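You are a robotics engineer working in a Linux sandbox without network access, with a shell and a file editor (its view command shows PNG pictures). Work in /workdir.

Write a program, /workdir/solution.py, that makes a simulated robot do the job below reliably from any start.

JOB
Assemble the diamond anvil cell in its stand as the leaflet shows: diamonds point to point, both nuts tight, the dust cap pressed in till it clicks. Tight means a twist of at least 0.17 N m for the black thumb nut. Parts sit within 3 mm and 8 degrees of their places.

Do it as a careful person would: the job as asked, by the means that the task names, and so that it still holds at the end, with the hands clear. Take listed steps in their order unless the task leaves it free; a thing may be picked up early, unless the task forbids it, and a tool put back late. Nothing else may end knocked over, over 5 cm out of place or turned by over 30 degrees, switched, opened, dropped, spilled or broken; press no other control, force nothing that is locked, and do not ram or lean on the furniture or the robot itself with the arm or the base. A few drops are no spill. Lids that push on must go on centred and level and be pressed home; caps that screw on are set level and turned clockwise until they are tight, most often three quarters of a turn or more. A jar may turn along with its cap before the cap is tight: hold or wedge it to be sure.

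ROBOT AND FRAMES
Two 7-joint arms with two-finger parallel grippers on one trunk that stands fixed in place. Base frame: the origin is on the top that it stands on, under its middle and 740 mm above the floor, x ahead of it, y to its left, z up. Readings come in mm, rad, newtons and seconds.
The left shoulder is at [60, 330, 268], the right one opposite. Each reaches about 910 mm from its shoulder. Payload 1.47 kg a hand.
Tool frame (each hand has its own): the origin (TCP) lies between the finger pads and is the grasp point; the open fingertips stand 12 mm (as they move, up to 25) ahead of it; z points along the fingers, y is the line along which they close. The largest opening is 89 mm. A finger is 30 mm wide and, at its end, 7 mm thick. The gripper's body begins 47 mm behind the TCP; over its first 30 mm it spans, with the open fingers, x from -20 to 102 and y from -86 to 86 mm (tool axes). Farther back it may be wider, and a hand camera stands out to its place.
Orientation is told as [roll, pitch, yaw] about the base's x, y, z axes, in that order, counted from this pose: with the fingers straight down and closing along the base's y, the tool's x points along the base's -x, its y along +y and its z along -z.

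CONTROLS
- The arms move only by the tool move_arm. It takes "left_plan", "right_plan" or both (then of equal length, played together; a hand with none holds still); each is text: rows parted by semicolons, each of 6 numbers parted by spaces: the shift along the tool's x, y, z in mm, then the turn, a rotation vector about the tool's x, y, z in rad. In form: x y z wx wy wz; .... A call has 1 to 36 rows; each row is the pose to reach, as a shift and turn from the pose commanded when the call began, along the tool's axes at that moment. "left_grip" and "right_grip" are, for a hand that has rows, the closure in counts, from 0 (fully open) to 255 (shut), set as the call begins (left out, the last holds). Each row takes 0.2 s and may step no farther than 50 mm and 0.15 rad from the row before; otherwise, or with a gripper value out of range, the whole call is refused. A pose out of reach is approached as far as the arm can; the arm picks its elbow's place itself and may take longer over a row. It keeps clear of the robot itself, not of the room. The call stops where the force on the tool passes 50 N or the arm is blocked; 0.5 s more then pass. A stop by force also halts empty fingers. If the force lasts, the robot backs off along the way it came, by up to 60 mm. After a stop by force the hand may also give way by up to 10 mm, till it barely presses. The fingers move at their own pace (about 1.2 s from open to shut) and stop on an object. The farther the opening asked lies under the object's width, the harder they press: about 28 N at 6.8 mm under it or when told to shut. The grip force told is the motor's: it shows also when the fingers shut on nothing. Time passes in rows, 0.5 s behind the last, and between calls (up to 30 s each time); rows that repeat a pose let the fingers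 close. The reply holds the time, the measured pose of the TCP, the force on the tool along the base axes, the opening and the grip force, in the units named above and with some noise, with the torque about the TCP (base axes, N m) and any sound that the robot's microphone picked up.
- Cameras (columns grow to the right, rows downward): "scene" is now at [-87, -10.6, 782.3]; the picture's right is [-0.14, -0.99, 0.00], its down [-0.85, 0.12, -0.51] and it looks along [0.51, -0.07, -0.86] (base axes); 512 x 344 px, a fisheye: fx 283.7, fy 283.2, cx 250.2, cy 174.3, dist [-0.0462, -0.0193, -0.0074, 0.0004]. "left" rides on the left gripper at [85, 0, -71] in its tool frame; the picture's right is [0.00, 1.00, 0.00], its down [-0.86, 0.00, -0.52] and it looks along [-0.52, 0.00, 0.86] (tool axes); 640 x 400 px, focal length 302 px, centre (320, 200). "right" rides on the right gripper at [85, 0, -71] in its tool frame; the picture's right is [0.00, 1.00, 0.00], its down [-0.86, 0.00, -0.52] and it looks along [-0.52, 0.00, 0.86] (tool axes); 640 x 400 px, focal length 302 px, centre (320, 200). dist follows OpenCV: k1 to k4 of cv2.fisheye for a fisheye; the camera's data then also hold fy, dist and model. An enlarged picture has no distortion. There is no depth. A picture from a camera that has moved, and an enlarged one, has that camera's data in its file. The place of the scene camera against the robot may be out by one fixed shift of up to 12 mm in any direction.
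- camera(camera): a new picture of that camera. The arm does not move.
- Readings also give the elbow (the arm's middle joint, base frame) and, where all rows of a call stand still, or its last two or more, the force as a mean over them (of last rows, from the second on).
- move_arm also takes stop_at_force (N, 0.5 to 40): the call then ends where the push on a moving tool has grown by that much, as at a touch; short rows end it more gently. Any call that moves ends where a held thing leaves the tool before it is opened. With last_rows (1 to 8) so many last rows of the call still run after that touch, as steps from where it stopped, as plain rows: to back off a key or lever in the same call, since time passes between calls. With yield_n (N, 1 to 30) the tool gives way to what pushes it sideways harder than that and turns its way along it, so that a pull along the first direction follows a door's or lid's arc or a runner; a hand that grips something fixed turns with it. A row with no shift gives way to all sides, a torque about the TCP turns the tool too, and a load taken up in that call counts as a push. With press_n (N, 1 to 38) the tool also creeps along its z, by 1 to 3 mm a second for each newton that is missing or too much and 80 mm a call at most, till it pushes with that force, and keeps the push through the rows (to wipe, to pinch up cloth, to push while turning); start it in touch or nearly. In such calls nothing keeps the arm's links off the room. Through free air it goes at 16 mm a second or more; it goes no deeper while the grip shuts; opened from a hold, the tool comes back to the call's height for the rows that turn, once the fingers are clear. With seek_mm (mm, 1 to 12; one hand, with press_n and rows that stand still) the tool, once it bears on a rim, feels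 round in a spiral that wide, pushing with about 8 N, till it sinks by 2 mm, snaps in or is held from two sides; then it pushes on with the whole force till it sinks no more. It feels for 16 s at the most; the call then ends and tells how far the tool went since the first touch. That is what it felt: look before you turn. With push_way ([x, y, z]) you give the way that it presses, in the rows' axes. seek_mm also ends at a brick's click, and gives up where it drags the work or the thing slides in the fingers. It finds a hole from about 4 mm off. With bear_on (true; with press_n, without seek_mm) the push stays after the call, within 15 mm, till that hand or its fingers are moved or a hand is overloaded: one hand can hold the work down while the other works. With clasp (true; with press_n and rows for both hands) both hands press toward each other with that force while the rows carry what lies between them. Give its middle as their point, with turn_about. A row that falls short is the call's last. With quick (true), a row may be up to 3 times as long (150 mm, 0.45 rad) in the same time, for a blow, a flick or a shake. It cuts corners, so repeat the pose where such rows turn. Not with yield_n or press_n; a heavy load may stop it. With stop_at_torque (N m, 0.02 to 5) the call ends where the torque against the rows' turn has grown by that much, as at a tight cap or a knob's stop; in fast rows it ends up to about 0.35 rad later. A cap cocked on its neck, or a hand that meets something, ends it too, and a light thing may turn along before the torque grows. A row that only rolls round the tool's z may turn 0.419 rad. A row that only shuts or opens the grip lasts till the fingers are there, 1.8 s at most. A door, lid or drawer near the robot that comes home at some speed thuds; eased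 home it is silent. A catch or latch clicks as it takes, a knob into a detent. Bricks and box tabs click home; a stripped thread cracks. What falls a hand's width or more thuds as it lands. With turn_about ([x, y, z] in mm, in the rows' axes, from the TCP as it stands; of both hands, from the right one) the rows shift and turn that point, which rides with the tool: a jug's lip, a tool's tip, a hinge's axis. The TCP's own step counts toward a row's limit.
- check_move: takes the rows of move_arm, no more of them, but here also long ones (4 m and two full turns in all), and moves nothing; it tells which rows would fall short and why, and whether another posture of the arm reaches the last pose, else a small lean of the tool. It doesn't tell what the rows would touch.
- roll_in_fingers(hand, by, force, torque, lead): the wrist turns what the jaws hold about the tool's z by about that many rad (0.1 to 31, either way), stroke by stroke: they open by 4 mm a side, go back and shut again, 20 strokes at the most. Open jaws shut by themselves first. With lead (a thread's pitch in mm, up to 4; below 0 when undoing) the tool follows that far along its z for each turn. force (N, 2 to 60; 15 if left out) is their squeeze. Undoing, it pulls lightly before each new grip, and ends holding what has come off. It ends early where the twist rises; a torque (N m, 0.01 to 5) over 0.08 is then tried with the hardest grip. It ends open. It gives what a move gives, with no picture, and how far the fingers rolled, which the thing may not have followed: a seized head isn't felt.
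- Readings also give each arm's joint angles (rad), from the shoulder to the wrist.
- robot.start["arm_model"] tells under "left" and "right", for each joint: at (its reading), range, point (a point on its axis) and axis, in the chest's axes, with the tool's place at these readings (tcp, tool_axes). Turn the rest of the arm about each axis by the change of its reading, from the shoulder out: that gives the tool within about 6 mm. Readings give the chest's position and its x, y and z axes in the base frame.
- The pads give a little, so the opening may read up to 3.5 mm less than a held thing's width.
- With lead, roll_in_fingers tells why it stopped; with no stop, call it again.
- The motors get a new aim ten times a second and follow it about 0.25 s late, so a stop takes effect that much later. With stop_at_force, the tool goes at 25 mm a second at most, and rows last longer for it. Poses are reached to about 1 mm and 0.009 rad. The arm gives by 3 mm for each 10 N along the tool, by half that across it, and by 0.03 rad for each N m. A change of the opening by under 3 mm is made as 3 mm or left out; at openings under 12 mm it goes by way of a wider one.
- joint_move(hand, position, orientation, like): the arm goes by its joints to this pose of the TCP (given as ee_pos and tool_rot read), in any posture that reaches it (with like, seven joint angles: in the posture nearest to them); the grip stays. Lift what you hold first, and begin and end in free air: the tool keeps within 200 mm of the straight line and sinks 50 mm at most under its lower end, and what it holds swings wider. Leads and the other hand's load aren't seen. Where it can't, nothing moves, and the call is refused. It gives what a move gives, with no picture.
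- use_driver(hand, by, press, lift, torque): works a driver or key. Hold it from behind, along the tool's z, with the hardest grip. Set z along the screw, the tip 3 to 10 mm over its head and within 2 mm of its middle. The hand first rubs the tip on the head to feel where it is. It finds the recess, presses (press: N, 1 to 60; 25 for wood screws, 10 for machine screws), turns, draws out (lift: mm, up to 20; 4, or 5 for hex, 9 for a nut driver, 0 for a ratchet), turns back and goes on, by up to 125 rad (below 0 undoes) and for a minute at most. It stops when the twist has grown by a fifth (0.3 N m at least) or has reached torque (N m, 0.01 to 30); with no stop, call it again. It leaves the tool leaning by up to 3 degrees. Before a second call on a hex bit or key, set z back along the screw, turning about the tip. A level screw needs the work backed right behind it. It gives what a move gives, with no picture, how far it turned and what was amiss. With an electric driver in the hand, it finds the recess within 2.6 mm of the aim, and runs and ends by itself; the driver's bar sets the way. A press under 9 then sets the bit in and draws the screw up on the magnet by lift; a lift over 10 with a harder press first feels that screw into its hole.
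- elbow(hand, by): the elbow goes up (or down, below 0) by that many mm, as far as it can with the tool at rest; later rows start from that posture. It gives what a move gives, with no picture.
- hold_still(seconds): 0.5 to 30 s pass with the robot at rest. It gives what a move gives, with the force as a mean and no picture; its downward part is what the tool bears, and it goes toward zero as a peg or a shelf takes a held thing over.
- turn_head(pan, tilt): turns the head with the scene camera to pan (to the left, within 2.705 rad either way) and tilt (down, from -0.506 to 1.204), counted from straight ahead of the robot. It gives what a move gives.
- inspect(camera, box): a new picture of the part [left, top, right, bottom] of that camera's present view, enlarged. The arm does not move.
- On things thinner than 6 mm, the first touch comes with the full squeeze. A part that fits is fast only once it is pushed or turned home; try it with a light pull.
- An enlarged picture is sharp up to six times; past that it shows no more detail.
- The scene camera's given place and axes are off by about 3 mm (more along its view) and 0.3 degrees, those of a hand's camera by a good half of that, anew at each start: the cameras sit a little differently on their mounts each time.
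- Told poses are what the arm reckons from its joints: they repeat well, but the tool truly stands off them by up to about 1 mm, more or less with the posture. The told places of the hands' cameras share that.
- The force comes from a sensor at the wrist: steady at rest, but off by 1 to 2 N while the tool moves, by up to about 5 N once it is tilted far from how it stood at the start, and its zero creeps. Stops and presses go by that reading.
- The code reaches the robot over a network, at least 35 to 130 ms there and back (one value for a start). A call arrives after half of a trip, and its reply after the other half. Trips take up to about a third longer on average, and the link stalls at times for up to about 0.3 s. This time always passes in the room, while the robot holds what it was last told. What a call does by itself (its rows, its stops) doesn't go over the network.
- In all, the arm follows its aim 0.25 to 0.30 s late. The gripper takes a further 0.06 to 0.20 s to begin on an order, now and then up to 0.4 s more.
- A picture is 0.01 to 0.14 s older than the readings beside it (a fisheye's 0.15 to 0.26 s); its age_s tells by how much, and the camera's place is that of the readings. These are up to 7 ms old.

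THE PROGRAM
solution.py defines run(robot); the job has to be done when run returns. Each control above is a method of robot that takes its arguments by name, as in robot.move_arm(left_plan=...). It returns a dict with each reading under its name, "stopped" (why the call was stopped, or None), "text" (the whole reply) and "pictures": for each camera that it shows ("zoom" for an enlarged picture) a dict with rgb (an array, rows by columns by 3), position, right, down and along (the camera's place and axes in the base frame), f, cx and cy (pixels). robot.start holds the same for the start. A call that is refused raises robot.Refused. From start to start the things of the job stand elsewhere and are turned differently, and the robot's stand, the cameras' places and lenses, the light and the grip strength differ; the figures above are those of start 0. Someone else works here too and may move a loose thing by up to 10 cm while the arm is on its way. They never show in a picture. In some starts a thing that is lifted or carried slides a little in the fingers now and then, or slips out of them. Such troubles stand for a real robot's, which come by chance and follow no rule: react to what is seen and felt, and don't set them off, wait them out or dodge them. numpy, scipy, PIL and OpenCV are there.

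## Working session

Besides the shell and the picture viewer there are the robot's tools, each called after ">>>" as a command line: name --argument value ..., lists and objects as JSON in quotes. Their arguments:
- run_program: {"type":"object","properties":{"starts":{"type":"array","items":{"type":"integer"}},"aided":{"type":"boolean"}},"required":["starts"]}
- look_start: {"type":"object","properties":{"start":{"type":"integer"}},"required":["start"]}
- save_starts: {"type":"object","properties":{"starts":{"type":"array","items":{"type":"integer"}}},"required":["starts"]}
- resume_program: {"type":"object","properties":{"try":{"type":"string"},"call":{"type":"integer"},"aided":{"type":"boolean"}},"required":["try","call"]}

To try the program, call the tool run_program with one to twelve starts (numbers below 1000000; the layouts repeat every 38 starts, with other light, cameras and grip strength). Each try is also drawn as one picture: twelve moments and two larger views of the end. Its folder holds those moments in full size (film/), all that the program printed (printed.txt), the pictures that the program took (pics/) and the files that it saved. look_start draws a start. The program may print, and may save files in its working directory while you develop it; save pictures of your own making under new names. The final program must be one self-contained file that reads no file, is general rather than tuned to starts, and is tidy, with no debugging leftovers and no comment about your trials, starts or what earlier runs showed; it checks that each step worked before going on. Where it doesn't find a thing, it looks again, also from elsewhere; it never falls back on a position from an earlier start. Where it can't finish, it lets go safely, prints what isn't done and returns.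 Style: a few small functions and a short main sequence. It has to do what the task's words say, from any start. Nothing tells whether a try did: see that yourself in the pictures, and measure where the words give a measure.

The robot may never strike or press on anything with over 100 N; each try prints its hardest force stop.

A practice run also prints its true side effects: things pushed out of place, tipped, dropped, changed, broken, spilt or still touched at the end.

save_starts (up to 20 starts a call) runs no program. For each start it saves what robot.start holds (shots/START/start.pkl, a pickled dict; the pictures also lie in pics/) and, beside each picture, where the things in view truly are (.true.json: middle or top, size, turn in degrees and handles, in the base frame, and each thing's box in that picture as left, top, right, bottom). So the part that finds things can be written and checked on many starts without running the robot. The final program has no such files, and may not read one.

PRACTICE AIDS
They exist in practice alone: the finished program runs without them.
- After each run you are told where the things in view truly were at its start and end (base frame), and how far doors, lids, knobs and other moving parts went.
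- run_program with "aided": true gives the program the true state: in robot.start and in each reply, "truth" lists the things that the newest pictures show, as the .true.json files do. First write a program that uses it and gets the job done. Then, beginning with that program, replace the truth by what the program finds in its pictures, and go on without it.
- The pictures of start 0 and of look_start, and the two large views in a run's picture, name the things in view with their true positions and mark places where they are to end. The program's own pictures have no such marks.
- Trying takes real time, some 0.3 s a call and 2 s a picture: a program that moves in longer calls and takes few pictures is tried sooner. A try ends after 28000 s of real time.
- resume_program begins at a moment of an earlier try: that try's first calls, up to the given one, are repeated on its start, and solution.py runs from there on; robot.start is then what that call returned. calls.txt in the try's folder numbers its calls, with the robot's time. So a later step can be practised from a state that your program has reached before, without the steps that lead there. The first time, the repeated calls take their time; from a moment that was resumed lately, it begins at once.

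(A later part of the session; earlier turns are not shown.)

```bash
cd /workdir && cat src/e_arm.py src/f_ground.py src/g_bench.py
```

```text
# ---------------------------------------------------------------- the arms

LENS = np.array([85.0, 0, -71])
WIDE_OPEN = 88.7
UPPER_ARM, FOREARM, FOREARM_CRANK, HAND_LENGTH, WRIST_OFFSET = 297.7, 351.2, 0.2225, 247, 76
TRUNK_SLANT = (-0.17, 0)
Posture = namedtuple("Posture", "wrist elbow bend easy_yaw")


def tool(at, yaw, pitch=0):
    """A pose of the tool with its fingers down; a positive pitch swings the camera's side up."""
    return pose(at) @ spin(yaw) @ pose(turn=(0, pitch, 0)) @ FLIP


def viewpoint(point, distance, yaw, slant, pitch=0):
    """The tool's pose from which its camera sees a point at a slant from the fingers' direction."""
    T = tool((0, 0, 0), yaw, pitch)
    return moved_to(T, point - apply(T, LENS + distance * np.array([-np.sin(slant), 0, np.cos(slant)])))


def lean_and_yaw(T):
    """A tool's rotation as a turn about the vertical, followed by a lean (a level rotation vector)."""
    upright = T @ FLIP
    lean = leaning(tilt(upright), heading(upright[:3, 2]))
    return rotvec(lean), heading((inv(lean) @ upright)[:3, 0])


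def tip(opening):
    """How far the fingertips stand ahead of the TCP."""
    return np.interp(opening, (0, 12, 26, 33, 47, 61, 75, 89), (24.6, 25.5, 25.5, 24.9, 23.5, 21.2, 17.3, 12.5))


def fingers(opening):
    """Blocks in the tool's frame: two fingertips, two fingers, then their links."""
    return [(0, s * (opening + thick) / 2, wide / 2, thick / 2, tip(opening) - back, tip(opening) - front)
            for wide, thick, front, back in ((30, 7, 0, 12), (30, 13, 11, 42), (32, 26, 42, 62), (38, 42, 62, 90))
            for s in SIDES]


class Arm:
    def __init__(self, robot, name):
        self.robot, self.name = robot, name
        self.side = 1 if name == "left" else -1
        self.shoulder = np.array([60, 330 * self.side, 268])
        self.mount, self.white, self.load, self.heard_click = np.eye(4), None, None, False
        self.way_back, self.stalls, self.shut, self.knocks = [], [], False, 0
        self.read(robot.start)
        self.lens = View(robot.start["pictures"][name], self)
        self.lens.told = inv(self.pose) @ self.lens.told

    def read(self, reply):
        opening = reply[self.name + "_gripper_width"]
        slipped = self.load and (abs(opening - self.opening) > 3 or "left the tool" in reply["text"])
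        turn = Rotation.from_euler("xyz", reply[self.name + "_tool_rot"]).as_rotvec()
        self.aim = self.pose = pose(reply[self.name + "_ee_pos"], turn) @ FLIP
        self.reply, self.opening = reply, opening
        self.winding = self.side * reply[self.name + "_joint angles"][6]
        self.heard_click |= "snap" in (reply.get("heard") or "")
        if slipped:
            self.load = None
            raise Trouble("it has slipped from the fingers")
        return reply

    @property
    def held(self):
        """What the hand holds, in the base frame: one thing or none."""
        return [Thing(self.load.solid, self.pose @ self.load.pose)] if self.load else []

    @property
    def stride(self):
        return 20 if self.load else 40

    def outward(self, point):
        """The yaw that turns the camera's side away from the shoulder, with the hand over this point."""
        return heading(point - self.shoulder) + PI

    def off_base(self, T, room):
        """The level shift that brings a pose this far from the axis of the arm's base, if it is nearer."""
        return max(0, room - apart(T[:3, 3], self.shoulder)) * unit((T[:3, 3] - self.shoulder) * (1, 1, 0))

    def above(self, T, by):
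        """The pose from which the fingers come down to T: in the plane of their pads, and off the arm's base."""
        way = UP + self.off_base(T, 130) / 28
        return shifted(T, by * unit(way - way @ T[:3, 1] * T[:3, 1]))

    def way_out(self, T):
        """The poses by which the hand leaves T: off its arm's base, then upright out from between the two bases."""
        T = shifted(T, self.off_base(T, 125))
        at, winding = np.maximum(T[:3, 3], (275, -np.inf, 0)), wrap(lean_and_yaw(T)[1] - self.posture(T).easy_yaw)
        return [T, tool(at, self.outward(at) + np.clip(winding, -2.2, 2.2))]

    def posture(self, T):
        """The arm with its elbow at the highest: also the wrist's bend, and the yaw in the middle of its range."""
        back = self.shoulder - along(T, -HAND_LENGTH)[:3, 3]
        for _ in range(4):
            aside = unit(back - back @ T[:3, 2] * T[:3, 2])
            wrist = along(T, -HAND_LENGTH)[:3, 3] + WRIST_OFFSET * aside
            span, inward = norm(self.shoulder - wrist), unit(self.shoulder - wrist)
            rise = np.arccos(min(1, (span ** 2 + FOREARM ** 2 - UPPER_ARM ** 2) / (2 * span * FOREARM)))
            upward = unit(UP - inward[2] * inward)
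            to_elbow, back = (np.cos(a) * inward + np.sin(a) * upward for a in (rise, rise + FOREARM_CRANK))
        easy_yaw = heading(apply(pose(turn=-lean_and_yaw(T)[0]), -aside)) + PI
        return Posture(wrist, wrist + FOREARM * to_elbow, np.arctan2(back @ aside, -back @ T[:3, 2]), easy_yaw)

    def rows(self, poses):
        rows, last = [], np.zeros(3)
        for T in poses:
            step = inv(self.aim) @ T
            last = min((rotvec(step) + 2 * PI * k * unit(rotvec(step)) for k in (0, 1, -1)), key=lambda v: norm(v - last))
            rows.append(" ".join(f"{v:.4f}" for v in (*step[:3, 3], *last)))
        return {self.name + "_plan": "; ".join(rows)}

    def play(self, poses, opening=None, **options):
        """One call of move_arm. The aim is kept by reckoning, since the pose that is read jitters about it."""
        if opening is not None:
            options[self.name + "_grip"], self.shut = round(255 * (1 - min(opening / WIDE_OPEN, 1))), opening == 0
        trust = max(0.3, 1 - 60 / (60 + norm(poses[-1][:3, 3] - self.aim[:3, 3])))
        reply = self.read(self.robot.move_arm(**self.rows(poses), **options))
        off = inv(poses[-1]) @ self.pose
        if not reply["stopped"] and "press_n" not in options and norm(off[:3, 3]) < 2.5 and norm(rotvec(off)) < 0.03:
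            self.aim = poses[-1] @ pose(trust * off[:3, 3], trust * rotvec(off))
        return reply

    def path(self, goals, stride, turn=0.13):
        """Poses that lead through the goals in short steps, with the wrist kept inside its range."""
        (lean, yaw), at, poses = lean_and_yaw(self.aim), self.aim[:3, 3], []
        yaw += 2 * PI * round((self.winding + self.posture(self.aim).easy_yaw - yaw) / (2 * PI))
        for goal in goals:
            (new_lean, new_yaw), to = lean_and_yaw(goal), goal[:3, 3]
            new_yaw += 2 * PI * round((self.posture(goal).easy_yaw - new_yaw) / (2 * PI))
            n = int(max(norm(to - at) / stride, np.hypot(norm(new_lean - lean), new_yaw - yaw) / turn) + 0.999)
            poses += [pose(at + k * (to - at), lean + k * (new_lean - lean)) @ spin(yaw + k * (new_yaw - yaw)) @ FLIP
                      for k in np.arange(1, n + 1) / n]
            at, lean, yaw = to, new_lean, new_yaw
        return poses or [self.aim]

    def margins(self, T):
        """How far a pose is from the ends of the joints and from the robot itself: 0 at a limit, 1 well inside it."""
        wrist, elbow, bend, easy_yaw = self.posture(T)
        from_trunk = min(apart(p, np.multiply(TRUNK_SLANT, p[2])) for p in np.linspace(elbow, wrist, 5))
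        from_other = min(apart(p, self.shoulder * (1, -1, 1)) for p in (wrist, apply(T, LENS)))
        return np.array([(3 - abs(wrap(lean_and_yaw(T)[1] - easy_yaw))) / 0.3, (bend - 0.2) / 0.25, (from_trunk - 125) / 50,
                         (apart(wrist, self.shoulder) - 115) / 40, (from_other - 170) / 40,
                         (640 - norm(wrist - self.shoulder)) / 40])

    def strain(self, T):
        """A cost for leaning the hand and for nearing the arm's limits."""
        margins = self.margins(T)
        return (PI - tilt(T)) ** 2 - 0.03 * margins[0] + 5 * np.maximum(1 - margins, 0).sum() if margins.min() > 0 else np.inf

    def can(self, *goals):
        """Whether the arm gets through these poses and away again with its elbow up, leaving out one row at most."""
        away = self.way_out(shifted(goals[-1], max(0, 145 - goals[-1][2, 3]) * UP))
        if min(self.margins(T).min() for T in self.path([*goals, *away], 40)) < min(0, self.margins(self.aim).min()) - 0.1:
            return False
        self.raise_elbow()
        poses = self.path(goals, 40)
        poses = poses[::-1 - len(poses) // 36][::-1]
        short = re.search(r"fall short: rows? (\d+)(,)?", self.robot.check_move(**self.rows(poses))["text"])
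        return not short or not short[2] and int(short[1]) < len(poses) - 1

    def sag(self):
        return self.posture(self.pose).elbow[2] - self.reply[self.name + "_elbow"][2]

    def raise_elbow(self):
        if self.sag() > 12:
            self.reply = self.robot.elbow(hand=self.name, by=300)

    def follow(self, poses, opening=None):
        """Play poses, a few at a time while the hand leans, cutting a corner that the arm cannot reach into.

        Tells what hindered the arm, if anything did.
        """
        cuts, sag = 0, self.sag()
        while poses:
            size = 36 if all(T[2, 2] < -0.85 for T in poses) else 6
            batch, poses = poses[:size], poses[size:]
            self.raise_elbow()
            if stop := self.play(batch, opening)["stopped"]:
                self.knocks += 1
                return stop
            if between(self.pose, batch[-1]) > 10:
                cuts, ahead = cuts + 1, batch[np.argmin([between(self.pose, T) for T in batch]):] + poses
                poses = self.path(ahead[min(cuts, len(ahead) - 1):], 45, 0.14)
            if cuts > 3 or poses and self.sag() > max(sag, 150):
                return "fell short"

    def retreat(self, poses):
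        """Go back along these poses. An arm that keeps getting stuck up in the air goes by its joints to where it began."""
        reached = np.argmin([between(self.pose, T) for T in poses])
        self.follow(self.path(poses[reached::-1] + (self.way_back if reached < 8 else []), 45, 0.14))
        self.way_back = []
        if sum(alike(self.pose, T) for T in self.stalls) > 1 and self.pose[2, 3] > 130:
            at, turn, joints = (self.robot.start[self.name + key] for key in ("_ee_pos", "_tool_rot", "_joint angles"))
            self.read(self.robot.joint_move(hand=self.name, position=at, orientation=turn, like=joints))
        self.stalls.append(self.pose)

    def go(self, *goals, stride=None, opening=None):
        """Move through free air. Where the arm does not get through, it goes back the way it came."""
        poses = [self.aim, *self.path(goals, stride or self.stride)]
        hindrance = self.follow(poses[1:] + poses[-1:] * 2, opening)
        if hindrance == "fell short":
            self.retreat(poses)
        if hindrance:
            raise Trouble(f"the {self.name} arm {hindrance}")

    def feel(self, goal, force, stride=4):
        """Go toward a pose till something pushes back. Tells whether something did."""
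        stop = self.play(self.path([goal], stride, 0.05)[:36], stop_at_force=force)["stopped"]
        if stop and "blocked" in stop:
            raise Trouble(f"the {self.name} arm {stop}")
        return bool(stop)

    def grip(self, opening):
        self.play([self.aim], opening)

    def view(self, centre=None, half=None):
        """A picture from the hand's camera: the whole, or an enlarged part that spans half to each side of a point."""
        if centre is None:
            picture = self.robot.camera(camera=self.name)["pictures"][self.name]
        else:
            ball = apply(inv(self.pose), centre) + half * np.r_[np.eye(3), -np.eye(3)] @ self.lens.camera[:3, :3].T
            pixels = np.clip(self.lens.project(ball), 0, self.lens.rgb.shape[1::-1])
            box = [int(v) for v in (*pixels.min(0), *pixels.max(0))]
            picture = self.robot.inspect(camera=self.name, box=box)["pictures"]["zoom"]
        return View(picture, self).without([Thing(Solid(blocks=fingers(self.opening)[:6]), self.pose)], 0)


# ---------------------------------------------------------------- room for the hand

TOUCH = 30


@lru_cache(None)
def hand_points(opening):
    """Points on the fingers, and points on the rest of the gripper, its camera and the wrist."""
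    blocks = fingers(opening) + [(8, 0, 28, 52, -125, -47), (72, 0, 38, 18, -100, -47)]
    wrist = [circle(0, 0, z, 38 if z > -150 else 50)[:, 0] for z in range(-80, -320, -14)]
    return skin(blocks[:4], 3.5), np.concatenate([skin(blocks[4:], 12), *wrist])


class Ground:
    """The heights of some things on a map with cells of 1 mm, also grown sideways by a few margins."""
    CORNER, SIZE = np.array([-250, -850]), np.array([1100, 1600])

    def __init__(self, things):
        heights = np.zeros(self.SIZE, np.float32)
        for piece in sorted([p for thing in things for p in thing.pieces()], key=lambda p: p[:, 2].max()):
            cv2.fillConvexPoly(heights, cv2.convexHull(np.int32(self.cells(piece)[::-1]).T), piece[:, 2].max())
        self.maps = {margin: cv2.dilate(heights, disc(margin)) for margin in (0, 1, 3, 5, 14)}

    def cells(self, points):
        return tuple(np.clip((points[..., k] - self.CORNER[k] + 0.5).astype(int), 0, self.SIZE[k] - 1) for k in (0, 1))

    def height(self, points, margin=0):
        return self.maps[margin][self.cells(points)]

    def gap(self, points, margin):
        return (points[..., 2] - self.height(points, margin)).min()

    def crowding(self, T, opening):
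        """A cost: 0 where the hand has plenty of room, about TOUCH where it might graze something."""
        tips, rest = (apply(T, points) for points in hand_points(round(opening)))
        if self.gap(tips, 0) < -12 or self.gap(rest, 3) < 0:
            return np.inf
        wishes = [(tips, 0, -1, 4, TOUCH / 2), (tips, 1, 1, 2, TOUCH), (tips, 3, 2, 2, 1.5),
                  (rest, 5, 4, 10, TOUCH), (rest, 14, 15, 10, 1.5)]
        return sum(weight * np.tanh(max(0, wish - self.gap(points, margin)) / scale)
                   for points, margin, wish, scale, weight in wishes)

    def free_spots(self, near, room):
        """Level places with about this much room round them, and their costs."""
        points = grid((290, -80, 0), 330, 2)
        points[..., 2] = heights = self.height(points)
        level = (self.height(points, 3) == heights) & ((heights == 0) | (abs(heights - 8) < 0.1))
        cost = np.maximum(room - 2 * ndimage.distance_transform_edt(level), 0) ** 2 / 60
        cost += norm(points - near, axis=-1) / 300 + TOUCH * (abs(points[..., :2] - (280, -90)) > (130, 230)).any(-1)
        return [(-value, point) for value, point in peaks(-cost, points, 8, 70)]

    def drape(self, views, picture, rises=(0,)):
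        """A grid of points just over the ground, and the mean there of a picture that is made from each view."""
        points, total, count = grid((280, -110, 0), 420, 2)[80:], 0, len(rises)
        points[..., 2] = ndimage.grey_opening(self.height(points), 11) + 7
        for view, layer in product(views, [points + rise * UP for rise in rises]):
            total += view.covers(layer) * view.sample(view.project(layer), np.float32(picture(view)))
            count += view.covers(layer)
        return points, ndimage.gaussian_filter(total / count / (1 + ((points[..., 0] - 280) / 280) ** 6), 2)


# ---------------------------------------------------------------- the bench

PARKED = {"left": tool((330, 330, 280), PI), "right": tool((330, -500, 320), PI)}
LOOKOUTS = {"left": [tool((400, 110, 300), PI, 0.2), tool((290, 60, 300), PI), tool((260, 10, 300), PI / 2)],
            "right": [tool((420, -260, 300), PI, 0.2), tool((290, -240, 300), PI), tool((260, -170, 300), -PI / 2)]}
SMALL_PART, TALLEST_PART, TALLEST_THING = 24, 96, 320
Option = namedtuple("Option", "cost arm pose detail")


class Bench:
    """Both arms, and what is known about the things in front of them."""

    def __init__(self, robot):
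        self.arms = [Arm(robot, name) for name in ("left", "right")]
        self.unparked, self.surveys, self.lost = set(self.arms), 0, True
        self.boards, self.scenery, self.loose, self.done, self.fastened = [], [], [], [], []
        self.stand = self.ground = self.step = None
        self.first_views, self.spent_grasps, self.examined, self.misses = [], [], [], []

    @property
    def seat(self):
        return self.stand @ self.step.pose

    @property
    def cell(self):
        return [Thing(STAND, self.stand)] + [Thing(step.solid, self.stand @ step.pose) for step in self.done]

    @property
    def closed(self):
        return any(step.solid is DRILLED for step in self.done)

    def remap(self):
        self.ground = Ground(self.boards + self.scenery + self.cell + self.loose)

    def add(self, part=None):
        self.loose += [part] if part else []
        self.remap()

    def use(self, arm):
        """Park every arm but this one."""
        for other in [a for a in self.arms if a in self.unparked and a is not arm]:
            other.go(*self.route(other, PARKED[other.name]))
            other.way_back = []
        self.unparked = {arm}

    def clearances(self, arm, poses):
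        """The least heights of the tool at these poses. A part is carried low, so that it cannot fall far."""
        points = np.concatenate([*hand_points(round(arm.opening)), *([arm.load.box()] if arm.load else hand_points(20))])
        swept = np.array([apply(T, points) - T[2, 3] * UP for T in poses])
        heights, unknown = self.ground.height(swept, 14), SMALL_PART if arm.load and not self.lost else TALLEST_PART
        return (np.maximum(heights * (heights < TALLEST_THING), unknown) - swept[..., 2]).max(1) + 14 + 15 * arm.knocks

    def route(self, arm, goal):
        """Up, out, across and down to a goal, over everything on the way."""
        if self.ground is None:
            return [goal]
        out, back = (arm.way_out(T)[:1 + (between(arm.aim, goal) > 150)] for T in (arm.aim, goal))
        poses = [out[0], *arm.path(out[1:] + back[::-1], arm.stride)]
        levels = ndimage.maximum_filter1d(self.clearances(arm, poses), 3)
        levels = np.minimum(np.maximum.accumulate(levels), np.maximum.accumulate(levels[::-1])[::-1])
        levels = np.maximum(levels, min(arm.aim[2, 3], goal[2, 3]) if arm.load else [T[2, 3] for T in poses])
        return [moved_to(T, (*T[:2, 3], level)) for T, level in zip(poses, levels)] + [goal]

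    def travel(self, arm, goal, opening=None):
        """Take a hand to a goal. It rises before its fingers spread; where the goal is cramped, it comes down slowly."""
        self.use(arm)
        route, cramped = self.route(arm, goal), self.ground and self.ground.crowding(goal, opening or arm.opening) > 1
        if (opening or 0) > arm.opening + 3:
            arm.go(route[0])
        arm.go(*route[:-1] if cramped else route, opening=opening)
        arm.way_back = route[-2:len(route) // 3:-1]
        if cramped:
            arm.go(goal, stride=8)

    def options(self, arms, T, opening, cost=0, detail=None):
        """What it costs each of these arms to take a pose."""
        cost += self.ground.crowding(T, opening) if T[2, 2] < -0.19 else np.inf
        return [Option(cost + arm.strain(T) + 10 * (arm is not arms[0]), arm, T, detail) for arm in arms if cost < np.inf]

    def blame(self, T):
        """A cost for setting the fingers as they have been set before to no avail."""
        return 6 * sum(alike(T, spent) for spent in self.spent_grasps)

    def choose(self, options, limit=1.7 * TOUCH):
        """The cheapest option that its arm can reach. Ones close to an option that it cannot reach come last."""
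        options, missed = sorted((o for o in options if o.cost < limit), key=lambda o: o.cost), []
        for closeness, option in product((1, 0.25), options):
            if len(missed) < 200 and not any(o.arm is option.arm and alike(o.pose, option.pose, closeness) for o in missed):
                self.use(option.arm)
                if option.arm.can(*self.route(option.arm, option.arm.above(option.pose, 30)), option.pose):
                    return option
                missed.append(option)
        raise Trouble("there is no room for the hand")

    def nearest_arms(self, point):
        return sorted(self.arms, key=lambda arm: apart(arm.shoulder, point) - 60 * (arm in self.unparked))

    def viewpoints(self, arms, point, earlier):
        """Options for a free sight of a point, at a good angle to an earlier view."""
        for arm, swing, (slant, pitch), distance in product(arms, np.arange(-2.4, 2.5, 0.4),
                                                            ((0.5, 0), (0.3, -0.3), (0.25, -0.5)), (240, 300)):
            T = viewpoint(point, distance, arm.outward(point) + swing + 0.2 * np.sin(self.surveys), slant, pitch)
            sight = unit(apply(T, LENS) - point)
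            hidden = self.ground.gap(point + np.outer(np.arange(14, 200, 2), sight), 1) < 0
            angles = [np.arccos(min(1, sight @ unit(view.camera[:3, 3] - point))) for view in earlier]
            cost = 3 * hidden - pitch + distance / 60 + 6 * sum(abs(a - 0.72) for a in angles) + 10 * (arm is not arms[0])
            yield from self.options([arm], T, WIDE_OPEN, cost + 0.4 * abs(abs(swing) - 0.8))

    def look(self, point, half):
        """Two enlarged views of a point, from different sides."""
        views, arms = [], self.nearest_arms(point)
        for _ in range(2):
            option = self.choose(self.viewpoints(arms, point, views))
            self.travel(option.arm, option.pose, WIDE_OPEN)
            views.append(option.arm.view(point, half))
            views[-1].blockers = [thing for thing in self.boards + self.cell + self.loose if apart(thing.at, point) < 150]
        return views

    def look_round(self):
        """Views of the whole bench: by turns from the first places, to see what has changed, and from fresh ones."""
        views, phase = [], 2.4 * self.surveys * (self.surveys % 2)
        change = pose((25 * np.cos(phase) - 25, 50 * np.sin(phase), 0), (0, 0, 0.4 * np.sin(2 * phase)))
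        self.surveys += 1
        for arm in self.arms:
            for T in LOOKOUTS[arm.name]:
                self.travel(arm, T @ change, WIDE_OPEN)
                views.append(arm.view())
        return views
```

```bash
cd /workdir && cat src/h_survey.py src/i_hands.py
```

```text
# ---------------------------------------------------------------- finding things

def find_stand(bench, views):
    match = find_level(STAND, [view.without(bench.boards, 0) for view in views], (290, -60), 230, PI / 2)
    if match.share < 0.5:
        raise Trouble("the stand is not in sight")
    turned_round = bench.stand is not None and match.pose[:3, 0] @ bench.stand[:3, 0] < 0
    bench.stand = match.pose @ spin(PI * turned_round)


def calibrate(bench, arm):
    centre, views = bench.stand[:3, 3] + 25 * UP, []
    for swing, distance, slant in ((0, 320, 0.25), (0.9, 210, 0.3), (1.75, 320, 0.55), (2.6, 210, 0.5),
                                   (-0.9, 210, 0.5), (-1.75, 320, 0.55), (-2.6, 210, 0.3)):
        options = [Option(-share - way / 600, arm, viewpoint(centre, way, arm.outward(centre) + share * swing, slant), None)
                   for share, way in product((1, 0.75, 0.5, 0), (distance, 210))]
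        bench.travel(arm, bench.choose(options).pose)
        views.append(arm.view(centre, 62))
    bench.stand = fit_mount(arm, views, bench.stand)


def find_furniture(bench, views):
    """The two boards, and the things round the bench that the hands must keep off."""
    found = bench.cell

    def add(solid, centre, reach, swing):
        match = find_level(solid, [view.without(found, 0) for view in views], centre[:2], reach, swing)
        found.append(Thing(solid, match.pose))
        return [found[-1]] if match.share > 0.35 else []

    boards = add(ANVIL_BOARD, (300, -270), 150, 0.3) + add(PLATEN_BOARD, (300, 100), 160, 0.4)
    if len(boards) < 2:
        raise Trouble("the boards are not in sight")
    basket = add(BASKET, apply(boards[0].pose, (170, 610, 0)), 70, 0.4)
    leaflet = [Thing(LEAFLET, rim.pose) for rim in add(LEAFLET_RIM, apply(boards[0].pose, (175, 230, 0)), 70, 0.3)]
    bench.boards, bench.scenery = boards, [*basket, *leaflet, Thing(CART, boards[0].pose), Thing(ROBOT, pose())]


def table_colour(bench, views):
    plans = [view.without(bench.boards + bench.scenery + bench.cell).plan(np.array([250, -50, 0.0]), 160, 4) for view in views]
    return np.median(np.concatenate([colours[seen] for colours, seen in plans]), 0)


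def follow_stand(bench, views):
    """Bring the stand's pose up to date, by its guides or by the uppermost platen in it."""
    mark = ([Thing(GUIDES, pose())] + [step for step in bench.done if step.solid in PLATENS])[-1]
    guess = shifted(bench.stand, -bench.stand[2, 3] * UP) @ mark.pose
    match = best(fit(mark.solid, views, guess, slack, (5, 5, 0.02, 1e-5, 1e-5, 0.1)) for slack in (1, 3))
    if match.share < 0.5:
        raise Trouble("the stand is not where it was")
    bench.stand = match.pose @ inv(mark.pose)
    bench.remap()


def examine(bench, solids, point, expected=None):
    """Look closely for a part of one of these kinds that is not known yet."""
    half, reach = (28, 9) if KINDS[solids[0]].colours else (62, 15)
    views = bench.look(point, half)
    matches = [find_part(solid, views, point, reach) for solid in solids]
    perch = np.array([*point[:2], bench.ground.height(point, 5) + 7])
    if 6 < perch[2] - point[2] < 30 and not any(convincing(match, views) for match in matches):
        matches += [find_part(solid, views, perch, reach) for solid in solids if solid is not PIN]
    if expected is not None:
        matches.append(fit(solids[0], views, expected, 1))
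    matches += [fit(solid, views, best(matches).pose, 1) for solid in solids if solid in PLATENS]
    match = best(m for m in matches if convincing(m, views))
    if match and not any(t.solid is match.solid and norm(t.at - match.pose[:3, 3]) < 6 for t in bench.loose + bench.cell):
        return Thing(match.solid, match.pose)


def blobs(bench, views, colours):
    """Small patches of these colours, plainest first."""
    points, share = bench.ground.drape(views, lambda view: blots(view, bench.boards + bench.cell, colours)
                                       * (0.4 + 0.6 * view.without(bench.scenery).clear))
    ring = ndimage.percentile_filter(share, 80, footprint=disc(11) - np.pad(disc(10), 1))
    return [point for value, point in peaks(ndimage.gaussian_filter(share - 0.9 * ring, 2), points, 12, 20) if value > 0.08]


def strays(bench, views, size, rises=(0,)):
    """Patches of about this size whose edges were not there at first, then ones that the ground does not explain."""
    known = bench.loose + bench.cell[1:] + bench.scenery
    (points, now), (_, before) = (bench.ground.drape([view.without(known, 1) for view in seen], texture, rises)
                                  for seen in (views, bench.first_views))
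    steps = ndimage.morphological_gradient(bench.ground.height(points), 7) > 0
    for usual, count in (before, 3), (steps * 1.0, 6):
        odd = ndimage.gaussian_filter(np.maximum(now - ndimage.grey_dilation(usual, 3), 0), size / 8)
        yield [point for value, point in peaks(odd, points, count, 20 + size / 2) if value > 2.4 / size]


def hunches(bench, views, solid):
    """Points at which a part may lie, likeliest first."""
    new, odd = strays(bench, views, 24 if KINDS[solid].colours else 60)
    views = [view.without(bench.loose + [t for t in bench.cell if not t.solid.blocks]) for view in views]
    if solid is PIN:
        standing = next(strays(bench, views, 24, (5, 20, 35, 50)))
        in_holders = apply(bench.boards[0].pose, [(*holder, 12) for holder in PIN_HOLDERS])
        in_cell = [apply(bench.stand, (s * 20, 0, 35)) for s in SIDES if bench.done]
        yield from [*new[:1], *standing[:2], *in_holders, *new[1:], *in_cell, *odd]
    elif solid in PLATENS:
        hidden = bench.scenery + bench.cell
        for _ in range(6):
            views = [view.without(hidden) for view in views]
            T = search(DRILLED, views, attitudes(DRILLED), np.array([280.0, 60, 4]), 240, [-4, 0, 4], 2.5)[0]
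            hidden = [Thing(DRILLED, T)]
            yield from [T[:3, 3], *new]
    else:
        coloured = blobs(bench, views, KINDS[solid].colours)
        yield from coloured[:2] + new + coloured[2:] + odd


def take_stock(bench, views):
    """Look for every part that is still needed and whose place is not known."""
    def missing(solid):
        return sum(s.solid is solid for s in STEPS) > sum(t.solid is solid for t in bench.done + bench.loose)

    def untried(point):
        known = [part.at for part in bench.loose]
        known += [at for when, kinds, at in bench.examined if kinds == family and bench.surveys - when < 2]
        return all(norm(point - at) > 13 for at in known)

    small = CAP, ROCKER, GASKET, SPRING, NUT, ANVIL
    if bench.loose + bench.done and missing(bench.step.solid):
        bench.add(examine(bench, [bench.step.solid], bench.seat[:3, 3] + 4 * UP, bench.seat))
    for family in PLATENS, (PIN,), small:
        for solid in filter(missing, family):
            for point in islice(filter(untried, hunches(bench, views, solid)), 7):
                bench.examined.append((bench.surveys, family, point))
                if part := examine(bench, family, point):
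                    bench.examined.pop()
                    bench.add(part)
                if not missing(solid):
                    break


def doubt_cell(bench):
    """Untick the parts that stand free in the open cell, so that they are looked at again."""
    covered = any(apart(part.at, bench.stand[:3, 3]) < 40 for part in bench.loose) or bench.closed
    if not covered and any(part.solid is bench.step.solid for part in bench.loose):
        for step in [s for s in STEPS[:5] if s in bench.done][-1:] + [s for s in bench.done if s.solid is PIN]:
            bench.done.remove(step)
            bench.add(Thing(step.solid, bench.stand @ step.pose))


def survey(bench):
    empty_hands(bench)
    views = bench.look_round()
    find_stand(bench, views)
    if not bench.boards:
        for arm in reversed(bench.arms):
            calibrate(bench, arm)
        find_furniture(bench, views)
        bench.first_views = views
        for arm in bench.arms:
            arm.white = table_colour(bench, [view for view in views if view.arm is arm])
    bench.remap()
    take_stock(bench, views)
    doubt_cell(bench)
    bench.lost = False


def next_part(bench):
    """The loose part that suits the present step best, freshly seen from near by."""
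    def effort(part):
        upended = 0 if part.solid in EITHER_WAY_UP else tilt(part.pose @ bench.step.pose)
        return apart(part.at, bench.seat[:3, 3]) > 60, round(upended / 0.2), apart(part.at, bench.seat[:3, 3])

    part = min((part for part in bench.loose if part.solid is bench.step.solid), key=effort, default=None)
    if part:
        bench.loose.remove(part)
        bench.remap()
        part = examine(bench, [part.solid], part.at, part.pose)
    if not part:
        raise Trouble("it is not in sight")
    return part


# ---------------------------------------------------------------- handling

SPARE = 6
DETOUR = 9
PITCHES = np.radians(np.arange(-90, 181, 15))
Hold = namedtuple("Hold", "pose width cost")


def spins(solid):
    """The turns about its own axis that leave a part as it was."""
    return [spin(a) for a in np.linspace(0, 2 * PI, 2 if solid in PLATENS else 24, endpoint=False)]


def holds(solid, pitches):
    """Ways to have a part between the fingers: the tool's pose when the part stands upright at the origin."""
    kind, (low, high) = KINDS[solid], KINDS[solid].band
    axis, end = np.outer(np.arange(low + 0.25, high, 0.5), UP), tip(kind.width)
    approaches = [(max(high - 5, (low + high) / 2), pitch) for pitch in pitches]
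    approaches += [(0, pitch) for pitch in pitches if solid is PIN and 1 < pitch < 2.2]
    for (level, pitch), across, deep in product(approaches, (0, 5, -5, 9, -9, 12, -12), (-1, 0, 1, 2, 3.5, 5)):
        T = tool(level * UP, 0, pitch) @ pose((across, 0, deep - end))
        x, _, z = apply(inv(T), axis).T
        grip = 0.5 * np.clip(np.minimum(15 - abs(x), end - z) / 3, 0, 1).sum() + 1.5
        if grip > 3.5 and (solid is not STUDDED or pitch == across == 0 and grip < kind.bite + 0.1):
            yield Hold(T, kind.width, 0.5 * max(0, kind.bite - grip) + 0.02 * deep + 0.05 * abs(across))
    if solid is STUDDED:
        yield from [Hold(tool((STUD_X, 0, 72), s * PI / 2), 5.8, 3) for s in SIDES]
    if len(pitches) > 1 and solid not in PLATENS:
        z = solid.pieces[0][:, 2]
        for across, deep in product((0, 6, -6, 11, -11, 13.5, -13.5), (0, 1.5, 3) if solid is PIN else (-3, -1, 1, 3)):
            T = tool((0, 0, (z.min() + z.max()) / 2), 0, PI / 2) @ spin(PI / 2) @ pose((across, 0, deep - tip(np.ptp(z))))
            yield Hold(T, np.ptp(z), 4 - deep + (across / 10) ** 4)


def seatings(bench, arms, hold):
    """Options for putting a part that is held in this way into its seat."""
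    solid, seat = bench.step.solid, moved_to(bench.stand, bench.seat[:3, 3])
    askew, aside = PI - tilt(hold.pose), norm(inv(hold.pose)[:2, 3])
    if abs(hold.pose[2, 1]) > 0.2 or solid is NUT and (askew > 0.06 or aside > 1.6):
        return []
    return [option for turn in spins(solid)
            for option in bench.options(arms, seat @ turn @ hold.pose, hold.width + SPARE, 6 * askew, turn)]


def restings(solid, hold):
    """Ways to set a held part down at the origin: the tool's poses, with a cost for how far from upright it will lie."""
    for pitch in np.radians(np.arange(-45, 76, 5)):
        T = tool((0, 0, 0), 0, pitch)
        part = Thing(solid, T @ inv(hold.pose))
        quarters = round(tilt(part.pose) / (PI / 2))
        askew = abs(tilt(part.pose) - quarters * PI / 2)
        quarters %= 2 if solid in EITHER_WAY_UP else 4
        wobble = askew / (0.33 if quarters else KINDS[solid].steady + 1e-6)
        if wobble < 1 and (quarters or solid is not PIN):
            yield 2 * DETOUR * quarters + 3 * wobble ** 2, shifted(T, (*-part.at[:2], -part.points()[:, 2].min()))


def grasps(bench, part, pitches):
    """Options for picking a part up, each with its hold and whether it can go straight to its seat from there."""
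    arms, bare = bench.nearest_arms(part.at), Ground([])
    T = part.pose @ moved_to(bench.step.pose, (0, 0, 0))
    if part.solid not in PLATENS:
        lean = min((0, PI / 2, PI), key=lambda level: abs(level - tilt(T)))
        T = pose(part.at) @ spin(heading(T[:3, 2])) @ pose(turn=(0, lean if abs(lean - tilt(T)) < 0.09 else tilt(T), 0))
    frames = [T @ end @ turn for turn in spins(part.solid) for end in [pose(), FLIP][:1 + (part.solid in EITHER_WAY_UP)]]
    for hold in holds(part.solid, pitches):
        options = [option for frame in frames if frame[2, 2] > -0.1 or part.solid not in EITHER_WAY_UP
                   for option in bench.options(arms, frame @ hold.pose, hold.width + SPARE, hold.cost)]
        if not any(option.cost < 2 * TOUCH for option in options):
            continue
        direct = min([option.cost for option in seatings(bench, arms[:1], hold)], default=np.inf)
        detour = DETOUR + min([cost + bare.crowding(T, hold.width) for cost, T in restings(part.solid, hold)], default=np.inf)
        for option in options:
            cost = option.cost + min(direct, detour) + bench.blame(option.pose)
            yield option._replace(cost=cost, detail=(hold, direct < detour))


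def let_go(bench, arm, rise=20):
    """Open the fingers a little and draw them up. What they held lies loose from then on."""
    bench.add(*arm.held)
    arm.load = None
    arm.grip(arm.opening + SPARE)
    arm.go(arm.above(arm.aim, rise), stride=8)


def reach_down(bench, arm, part, T, opening):
    """Bring the fingers over a part, then slowly down to a pose."""
    bench.spent_grasps.append(T)
    bench.travel(arm, arm.above(T, max(30, part.points()[:, 2].max() + 40 - T[2, 3])), opening)
    arm.feel(T, 5)
    if norm(arm.pose[:3, 3] - T[:3, 3]) > 2.5:
        arm.go(arm.above(arm.aim, 20), stride=8)
        raise Trouble("the fingers did not get down to it")


def take_hold(bench, part):
    """Close a hand on a part. Gives its arm, and whether the part can go straight to its seat in this hold."""
    bench.misses.append(part.at)
    bench.nearest_arms(part.at)[0].grip(KINDS[part.solid].width + SPARE)
    try:
        _, arm, T, (hold, direct) = bench.choose(grasps(bench, part, [0]), 3)
    except Trouble:
        _, arm, T, (hold, direct) = bench.choose(grasps(bench, part, PITCHES), 3 * TOUCH)
    reach_down(bench, arm, part, T, hold.width + SPARE)
    arm.grip(0)
    if abs(arm.opening - hold.width) > 2.5:
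        let_go(bench, arm)
        raise Trouble("the fingers did not close on it")
    held = inv(arm.pose) @ T @ inv(hold.pose) @ moved_to(bench.step.pose, (0, 0, 0))
    arm.load = Thing(part.solid, shifted(held, (0, -(inv(arm.pose) @ T)[1, 3], 0)))
    bench.misses = []
    if direct:
        bench.spent_grasps.pop()
    return arm, direct


def pick_up(bench, part):
    """Take hold of a part and lift it, but not with the cell hanging on it."""
    arm, direct = take_hold(bench, part)
    start, in_cell = arm.aim, apart(part.at, bench.stand[:3, 3]) < 45
    if arm.feel(arm.above(start, 25), (8 if part.solid in PLATENS else 4) if in_cell else 40):
        arm.feel(start, 8)
        let_go(bench, arm)
        raise Trouble("it is stuck")
    return arm, direct


def nudges(bench, part):
    """Options for setting the shut fingers behind a low part, or on a pin, each with a shift that gives it more room."""
    box, arms, ground = part.box(), bench.nearest_arms(part.at), bench.ground
    middle, yaws = box.mean(0), heading(part.pose[:3, 2 if part.solid is PIN else 0]) + np.radians(range(0, 360, 15))
    for yaw, stroke in product(yaws if box[:, 2].max() < 45 else [], (24, -24, 48, -48)):
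        shift = apply(spin(yaw), (stroke, 0, 0))
        hindered = np.mean([ground.height(box + k * shift) > box[:, 2] + 2 for k in (0.25, 0.5, 0.75, 1)])
        hemmed = np.mean(ground.height(box + shift, 14) > box[:, 2] + 2)
        rolling = (part.solid is PIN) * stroke * np.sin(yaw - yaws[0])
        cost = 200 * hindered + 40 * hemmed + rolling ** 2 / 4 + norm(arms[0].off_base(pose(middle + shift), 150))
        behind = middle - 2 * UP - (max((middle - box) @ unit(shift)) + 18) * unit(shift)
        for pitch in 0, 0.2, -0.2:
            T = along(tool(middle + 5 * UP if part.solid is PIN else behind, yaw, pitch), -tip(0))
            cramped = sum(ground.crowding(shifted(T, k * shift), 0) for k in (0.2, 0.6, 1))
            yield from bench.options(arms, T, 0, cost + cramped + 20 * abs(pitch) + bench.blame(T), shift)


def nudge(bench, part, options):
    """Slide a part that the fingers cannot get round toward the open."""
    bench.misses = []
    _, arm, T, shift = bench.choose(options, 3 * TOUCH)
    reach_down(bench, arm, part, shifted(T, 8 * UP) if part.solid is PIN else T, 0)
    if part.solid is PIN:
        arm.feel(shifted(T, -8 * UP), 3)
        arm.play([shifted(arm.aim, -1.5 * UP)] * 2)
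    arm.feel(shifted(arm.aim, shift), 15)
    arm.go(arm.above(arm.aim, 30), stride=8)
    bench.add(Thing(part.solid, shifted(part.pose, 0.75 * shift)))


def check_hold(bench, arm):
    """See how the part really sits between the fingers."""
    solid, expected = arm.load.solid, arm.pose @ arm.load.pose
    views = [arm.view(expected[:3, 3], 60 if solid in PLATENS else 40 if solid is PIN else 22)]
    matches = [fit(solid, views, shifted(expected, -slide * UP), 0.7, (0.5, 0.5, 1, 0.01, 0.01, 0.01)) for slide in range(10)]
    match = max([*matches, sharpen(solid, views, expected, 0.32, 6)],
                key=lambda m: m.score - norm((m.pose - expected)[:3, 3]) - 60 * tilt(inv(expected) @ m.pose))
    if not convincing(match, views):
        raise Trouble("it has moved in the fingers")
    arm.load.pose = inv(arm.pose) @ match.pose


def present_hold(bench, arm):
    return Hold(moved_to(bench.step.pose, (0, 0, 0)) @ inv(arm.load.pose), arm.opening, 0)


def landings(bench, arm):
    """Options for setting the held part down on a free spot, from which it must be easy to take or to right."""
    hold, solid = present_hold(bench, arm), arm.load.solid
    spots = bench.ground.free_spots(arm.pose[:3, 3], 70 if solid in (*PLATENS, PIN) else 42)
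    for (cost, T), (way, spot), turn in product(restings(solid, hold), spots, spins(None)):
        for option in bench.options([arm], shifted(turn @ T, spot), hold.width + SPARE, cost + way):
            axis = (option.pose @ inv(hold.pose))[:3, 2]
            attitude = (heading(axis) + PI, -0.3) if abs(axis[2]) < 0.5 else (arm.outward(spot), 0)
            later = min([2 * DETOUR, *(o.cost for o in bench.options([arm], tool(spot + 36 * UP, *attitude), 30))])
            yield option._replace(cost=option.cost + later)


def set_down(bench, arm):
    """Put the held part down, as nearly upright as can be."""
    T = bench.choose(landings(bench, arm), np.inf).pose
    bench.travel(arm, shifted(T, (TALLEST_PART if bench.lost else 30) * UP))
    arm.feel(shifted(T, 5 * UP), 4) or arm.feel(shifted(T, -8 * UP), 3, 1.2)


def empty_hands(bench):
    """Put down what the hands hold. What has slipped into an unknown hold is lowered where it is."""
    for arm in [arm for arm in bench.arms if arm.shut]:
        arm.grip(0)
        if arm.load:
            set_down(bench, arm)
        elif arm.opening > 3:
            arm.feel(moved_to(arm.aim, (*arm.aim[:2, 3], 0)), 3)
        let_go(bench, arm, 70)


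def lower(arm, height):
    """Bring the held part down till the tool is at this height; where it lands on a rim, feel round for the hole."""
    for _ in range(3):
        if not arm.feel(moved_to(arm.aim, (*arm.aim[:2, 3], height - 7)), 4, 2):
            raise Trouble("it met nothing in its seat")
        if arm.pose[2, 3] < height + 1.5:
            return
        arm.play([arm.aim] * 3, press_n=8, seek_mm=3, push_way=list(-arm.aim[2, :3]))
    raise Trouble("it does not go into its seat")


def vantages(bench, arm, yaw):
    """Options for seeing the cell with a part in the hand. While the cell is open, the part is kept beside it."""
    height, offsets = (143, [(-39, 0)]) if bench.closed else (120, product((-39, 0, 25), (75, -75)))
    for offset in offsets:
        T = tool(bench.stand[:3, 3] + height * UP, yaw) @ pose((*offset, 0))
        T = shifted(T, max(0, *bench.clearances(arm, [T]) - T[2, 3]) * UP)
        yield Option(arm.strain(T) + (apart(T[:3, 3], arm.pose[:3, 3]) + T[2, 3] + offset[0] / 2) / 50, arm, T, None)


def insert(bench, arm):
    """Carry the held part to the cell, check both in pictures and lower it into its seat."""
    solid = arm.load.solid
    _, _, T, turn = bench.choose(seatings(bench, [arm], present_hold(bench, arm)))
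    bench.travel(arm, bench.choose(vantages(bench, arm, lean_and_yaw(T)[1])).pose)
    check_hold(bench, arm)
    view = arm.view(bench.stand[:3, 3] + 40 * UP, 65).without(arm.held)
    view.blockers = bench.cell
    follow_stand(bench, [view])
    T = bench.choose([o for o in seatings(bench, [arm], present_hold(bench, arm)) if np.allclose(o.detail, turn)]).pose
    bench.travel(arm, shifted(T, (KINDS[solid].run + 10) * UP))
    lower(arm, T[2, 3] + PROUD.get(solid, 0))
```

```bash
cd /workdir && cat src/j_main.py; cat smoke.py; cat rep
```

```text
# ---------------------------------------------------------------- the job

THREAD_PITCH, NUT_TWIST, CAP_PUSH = 1, 0.25, 38
TRIES, KNOCKS = 40, 4


def in_its_seat(bench, part):
    """Whether a part stands squarely in its seat; a nut or the cap may still stand proud."""
    off = inv(bench.seat) @ part.pose
    upright = abs(off[2, 2]) if part.solid in EITHER_WAY_UP else off[2, 2]
    square = part.solid not in PLATENS or abs(off[1, 0]) < 0.06
    return square and upright > np.cos(0.1) and norm(off[:2, 3]) < 2.3 and -2.3 < off[2, 3] < PROUD.get(part.solid, 0) + 2.3


def screw(arm, travel):
    """Turn the nut between the fingers down by so many mm at the most. Tells whether it got tight."""
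    left, arm.load = 2 * PI * travel / THREAD_PITCH, None
    while left > 0.5:
        reply = arm.read(arm.robot.roll_in_fingers(hand=arm.name, by=min(left, 31), lead=THREAD_PITCH, torque=NUT_TWIST))
        if reply["stopped"]:
            return "torque asked for" in reply["stopped"]
        left -= max(reply["fingers rolled"], 1)
    return False


def place(bench):
    """Look at the present step's part: tick it off if it sits in its place, else bring it nearer to that."""
    part = next_part(bench)
    if not in_its_seat(bench, part) and norm(part.at - bench.seat[:3, 3]) < 15:
        follow_stand(bench, bench.look(bench.stand[:3, 3] + 40 * UP, 65))
    seated, proud = in_its_seat(bench, part), part.at[2] - bench.seat[2, 3]
    if seated and (part.solid is not NUT or proud < 1.8):
        bench.done.append(bench.step)
        bench.remap()
        return
    if not seated and sum(norm(part.at - at) < 8 for at in bench.misses) > 1 and (options := list(nudges(bench, part))):
        return nudge(bench, part, options)
    arm, direct = (take_hold if seated else pick_up)(bench, part)
    if not seated:
        (insert if direct else set_down)(bench, arm)
    if direct and part.solid is NUT:
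        screw(arm, (proud if seated else PROUD[NUT]) - 0.4)
        bench.add(Thing(NUT, bench.seat))
    let_go(bench, arm)


def tighten(bench):
    """Tighten a nut. Both are run down first, since one alone would rock the platen on the diamonds."""
    follow_stand(bench, bench.look(bench.stand[:3, 3] + 70 * UP, 60))
    arm, square = take_hold(bench, Thing(NUT, bench.seat))
    if square and screw(arm, 2.5):
        bench.fastened.append(bench.step)
    arm.load = None
    let_go(bench, arm)


def press_home(bench):
    """Press on the cap with shut fingers, and listen for its click."""
    follow_stand(bench, bench.look(bench.stand[:3, 3] + 70 * UP, 60))
    top = bench.seat[:3, 3] + (9.3 + tip(0)) * UP
    _, arm, T, _ = bench.choose([option for turn in spins(CAP)
                                 for option in bench.options(bench.nearest_arms(top), moved_to(turn @ FLIP, top), 0)])
    bench.travel(arm, shifted(T, 20 * UP), 0)
    if not arm.feel(shifted(T, -5 * UP), 3, 2) or arm.pose[2, 3] > top[2] + 5:
        raise Trouble("the fingers did not come down on it")
    arm.play([arm.aim] * 16, press_n=CAP_PUSH)
    if not arm.heard_click:
        arm.play([along(arm.aim, 2)] * 4)
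    arm.play(arm.path([along(arm.aim, -40)], 8, 0.1))
    if any(arm.heard_click for arm in bench.arms):
        bench.fastened.append(bench.step)


JOB = [*[(place, step) for step in STEPS[:-1]], *[(tighten, step) for step in STEPS[-3:-1]],
       (place, STEPS[-1]), (press_home, STEPS[-1])]


def outstanding(bench):
    return [(action, step) for action, step in JOB if step not in (bench.done if action is place else bench.fastened)]


def attempt(robot, bench, action):
    """Tells whether an action went without trouble. After a trouble the bench has to be looked over afresh."""
    try:
        action(bench)
        return True
    except (Trouble, robot.Refused) as trouble:
        print(f"{KINDS[bench.step.solid].name}: {trouble}")
        bench.lost = True
        return False


def withdraw(bench):
    empty_hands(bench)
    bench.use(None)


def run(robot):
    bench, tries = Bench(robot), {}
    while left := outstanding(bench):
        tries = {job: tries.get(job, 0) + (job == left[0]) for job in left}
        if tries[left[0]] > TRIES or sum(arm.knocks for arm in bench.arms) > KNOCKS:
            break
        action, bench.step = left[0]
        attempt(robot, bench, survey if bench.lost else action)
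    if not any(attempt(robot, bench, withdraw) for _ in range(3)):
        print("Not done: the hands are not clear")
    for action, step in left:
        print("Not done:", action.__name__.replace("_", " "), KINDS[step.solid].name)
# offline smoke test: whole job with a perfect mock robot and mock vision
exec(open('dev.py').read())
import symtable,builtins
src=''.join(open(f).read() for f in sorted(glob.glob('/workdir/src/[a-z]_*.py'))); ns={}; exec(src,ns)
def walk(t):
    for s in t.get_symbols():
        if t.get_name()!='top' and s.is_global() and s.is_referenced() and s.get_name() not in ns and not hasattr(builtins,s.get_name()): print('UNDEFINED',t.get_name(),s.get_name())
    for c in t.get_children(): walk(c)
walk(symtable.symtable(src,'s','exec'))
print('long lines',[i+1 for i,l in enumerate(src.split('\n')) if len(l)>130],len(src.split('\n')))
RUN=sys.argv[1] if len(sys.argv)>1 else '032_start7'
d=pickle.load(open(sorted(glob.glob('runs/%s/state_*'%RUN))[1],'rb'))
class Mock:
    class Refused(Exception): pass
    def __init__(s): s.start=pickle.load(open('shots/%d/start.pkl'%(int(RUN[9:])%20),'rb')); s.r={k:v for k,v in s.start.items() if k!='pictures'}; s.r['stopped']=None; s.width=0
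    def put(s,h,T): s.r[h+'_ee_pos']=T[:3,3]; s.r[h+'_tool_rot']=Rotation.from_matrix((T@FLIP)[:3,:3]).as_euler('xyz'); a=A[h]; P=a.posture(T); s.r[h+'_elbow']=P.elbow; s.r[h+'_joint angles']=[0]*6+[a.side*wrap(lean_and_yaw(T)[1]-P.easy_yaw)]
    def move_arm(s,**k):
        h='left' if 'left_plan' in k else 'right'; R=np.array([[0]*6]+[r.split() for r in k[h+'_plan'].split(';')],float); P=[pose(r[:3],r[3:]) for r in R]
        assert len(R)<=37 and all(norm((a-b)[:3,3])<50 and norm(rotvec(inv(a)@b))<.15 for a,b in zip(P,P[1:]))
        T=A[h].aim@P[-1]; who=sys._getframe(3).f_code.co_name; s.r['stopped']=None
        if 'stop_at_force' in k and who in('lower','press_home'): T=shifted(T,(7 if who=='lower' else 5)*UP); s.r['stopped']='touch'
        if k.get('stop_at_force')==3 and who=='set_down': T=shifted(T,8*UP); s.r['stopped']='touch'
        if k.get('press_n',0)>30: s.r['heard']='snap'
        if h+'_grip' in k: s.r[h+'_gripper_width']=88.7*(1-k[h+'_grip']/255) or (sys._getframe(3).f_locals['hold'].width if who=='take_hold' else 0)
        s.put(h,T); return dict(s.r)
    def check_move(s,**k): return {'text':''}
    def elbow(s,**k): return dict(s.r)
    def inspect(s,camera,box): assert box[2]-box[0]>20 and box[3]-box[1]>20,box; return {'pictures':{'zoom':s.start['pictures'][camera]}}
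    def roll_in_fingers(s,**k): return {**s.r,'stopped':'torque asked for'}
rb=Mock(); b=Bench(rb); A={a.name:a for a in b.arms}
b.boards,b.scenery,b.loose,b.stand=unpk(d['boards']),unpk(d['scenery']),unpk(d['loose']),d['stand']; b.lost=False; b.remap()
def examine(bench,solids,point,expected=None): bench.look(point,30); return Thing(solids[0],expected)
survey=lambda bench:(empty_hands(bench),setattr(bench,'lost',False)); check_hold=lambda *a:0; follow_stand=lambda *a:0; Bench=lambda r:b; TRIES=6
t=time.time(); run(rb); print('done',len(b.done),len(b.fastened),'%.0fs'%(time.time()-t))
#!/bin/bash
cd /workdir; ./sm $1; for d in runs/$1_*; do echo "$d: $(grep -c 'torque asked' $d/log.txt) tight, $(grep -c snap $d/log.txt) snap, leant $(grep -c 'leant' $d/log.txt), thud $(grep -c thud $d/log.txt) | $(grep '^!!' $d/log.txt | sed -E 's/stopped in row.*left the tool.*/slip/; s/!! //' | uniq -c | sed -E 's/^ +//' | tr '\n' ';' | cut -c1-330)"; done
```

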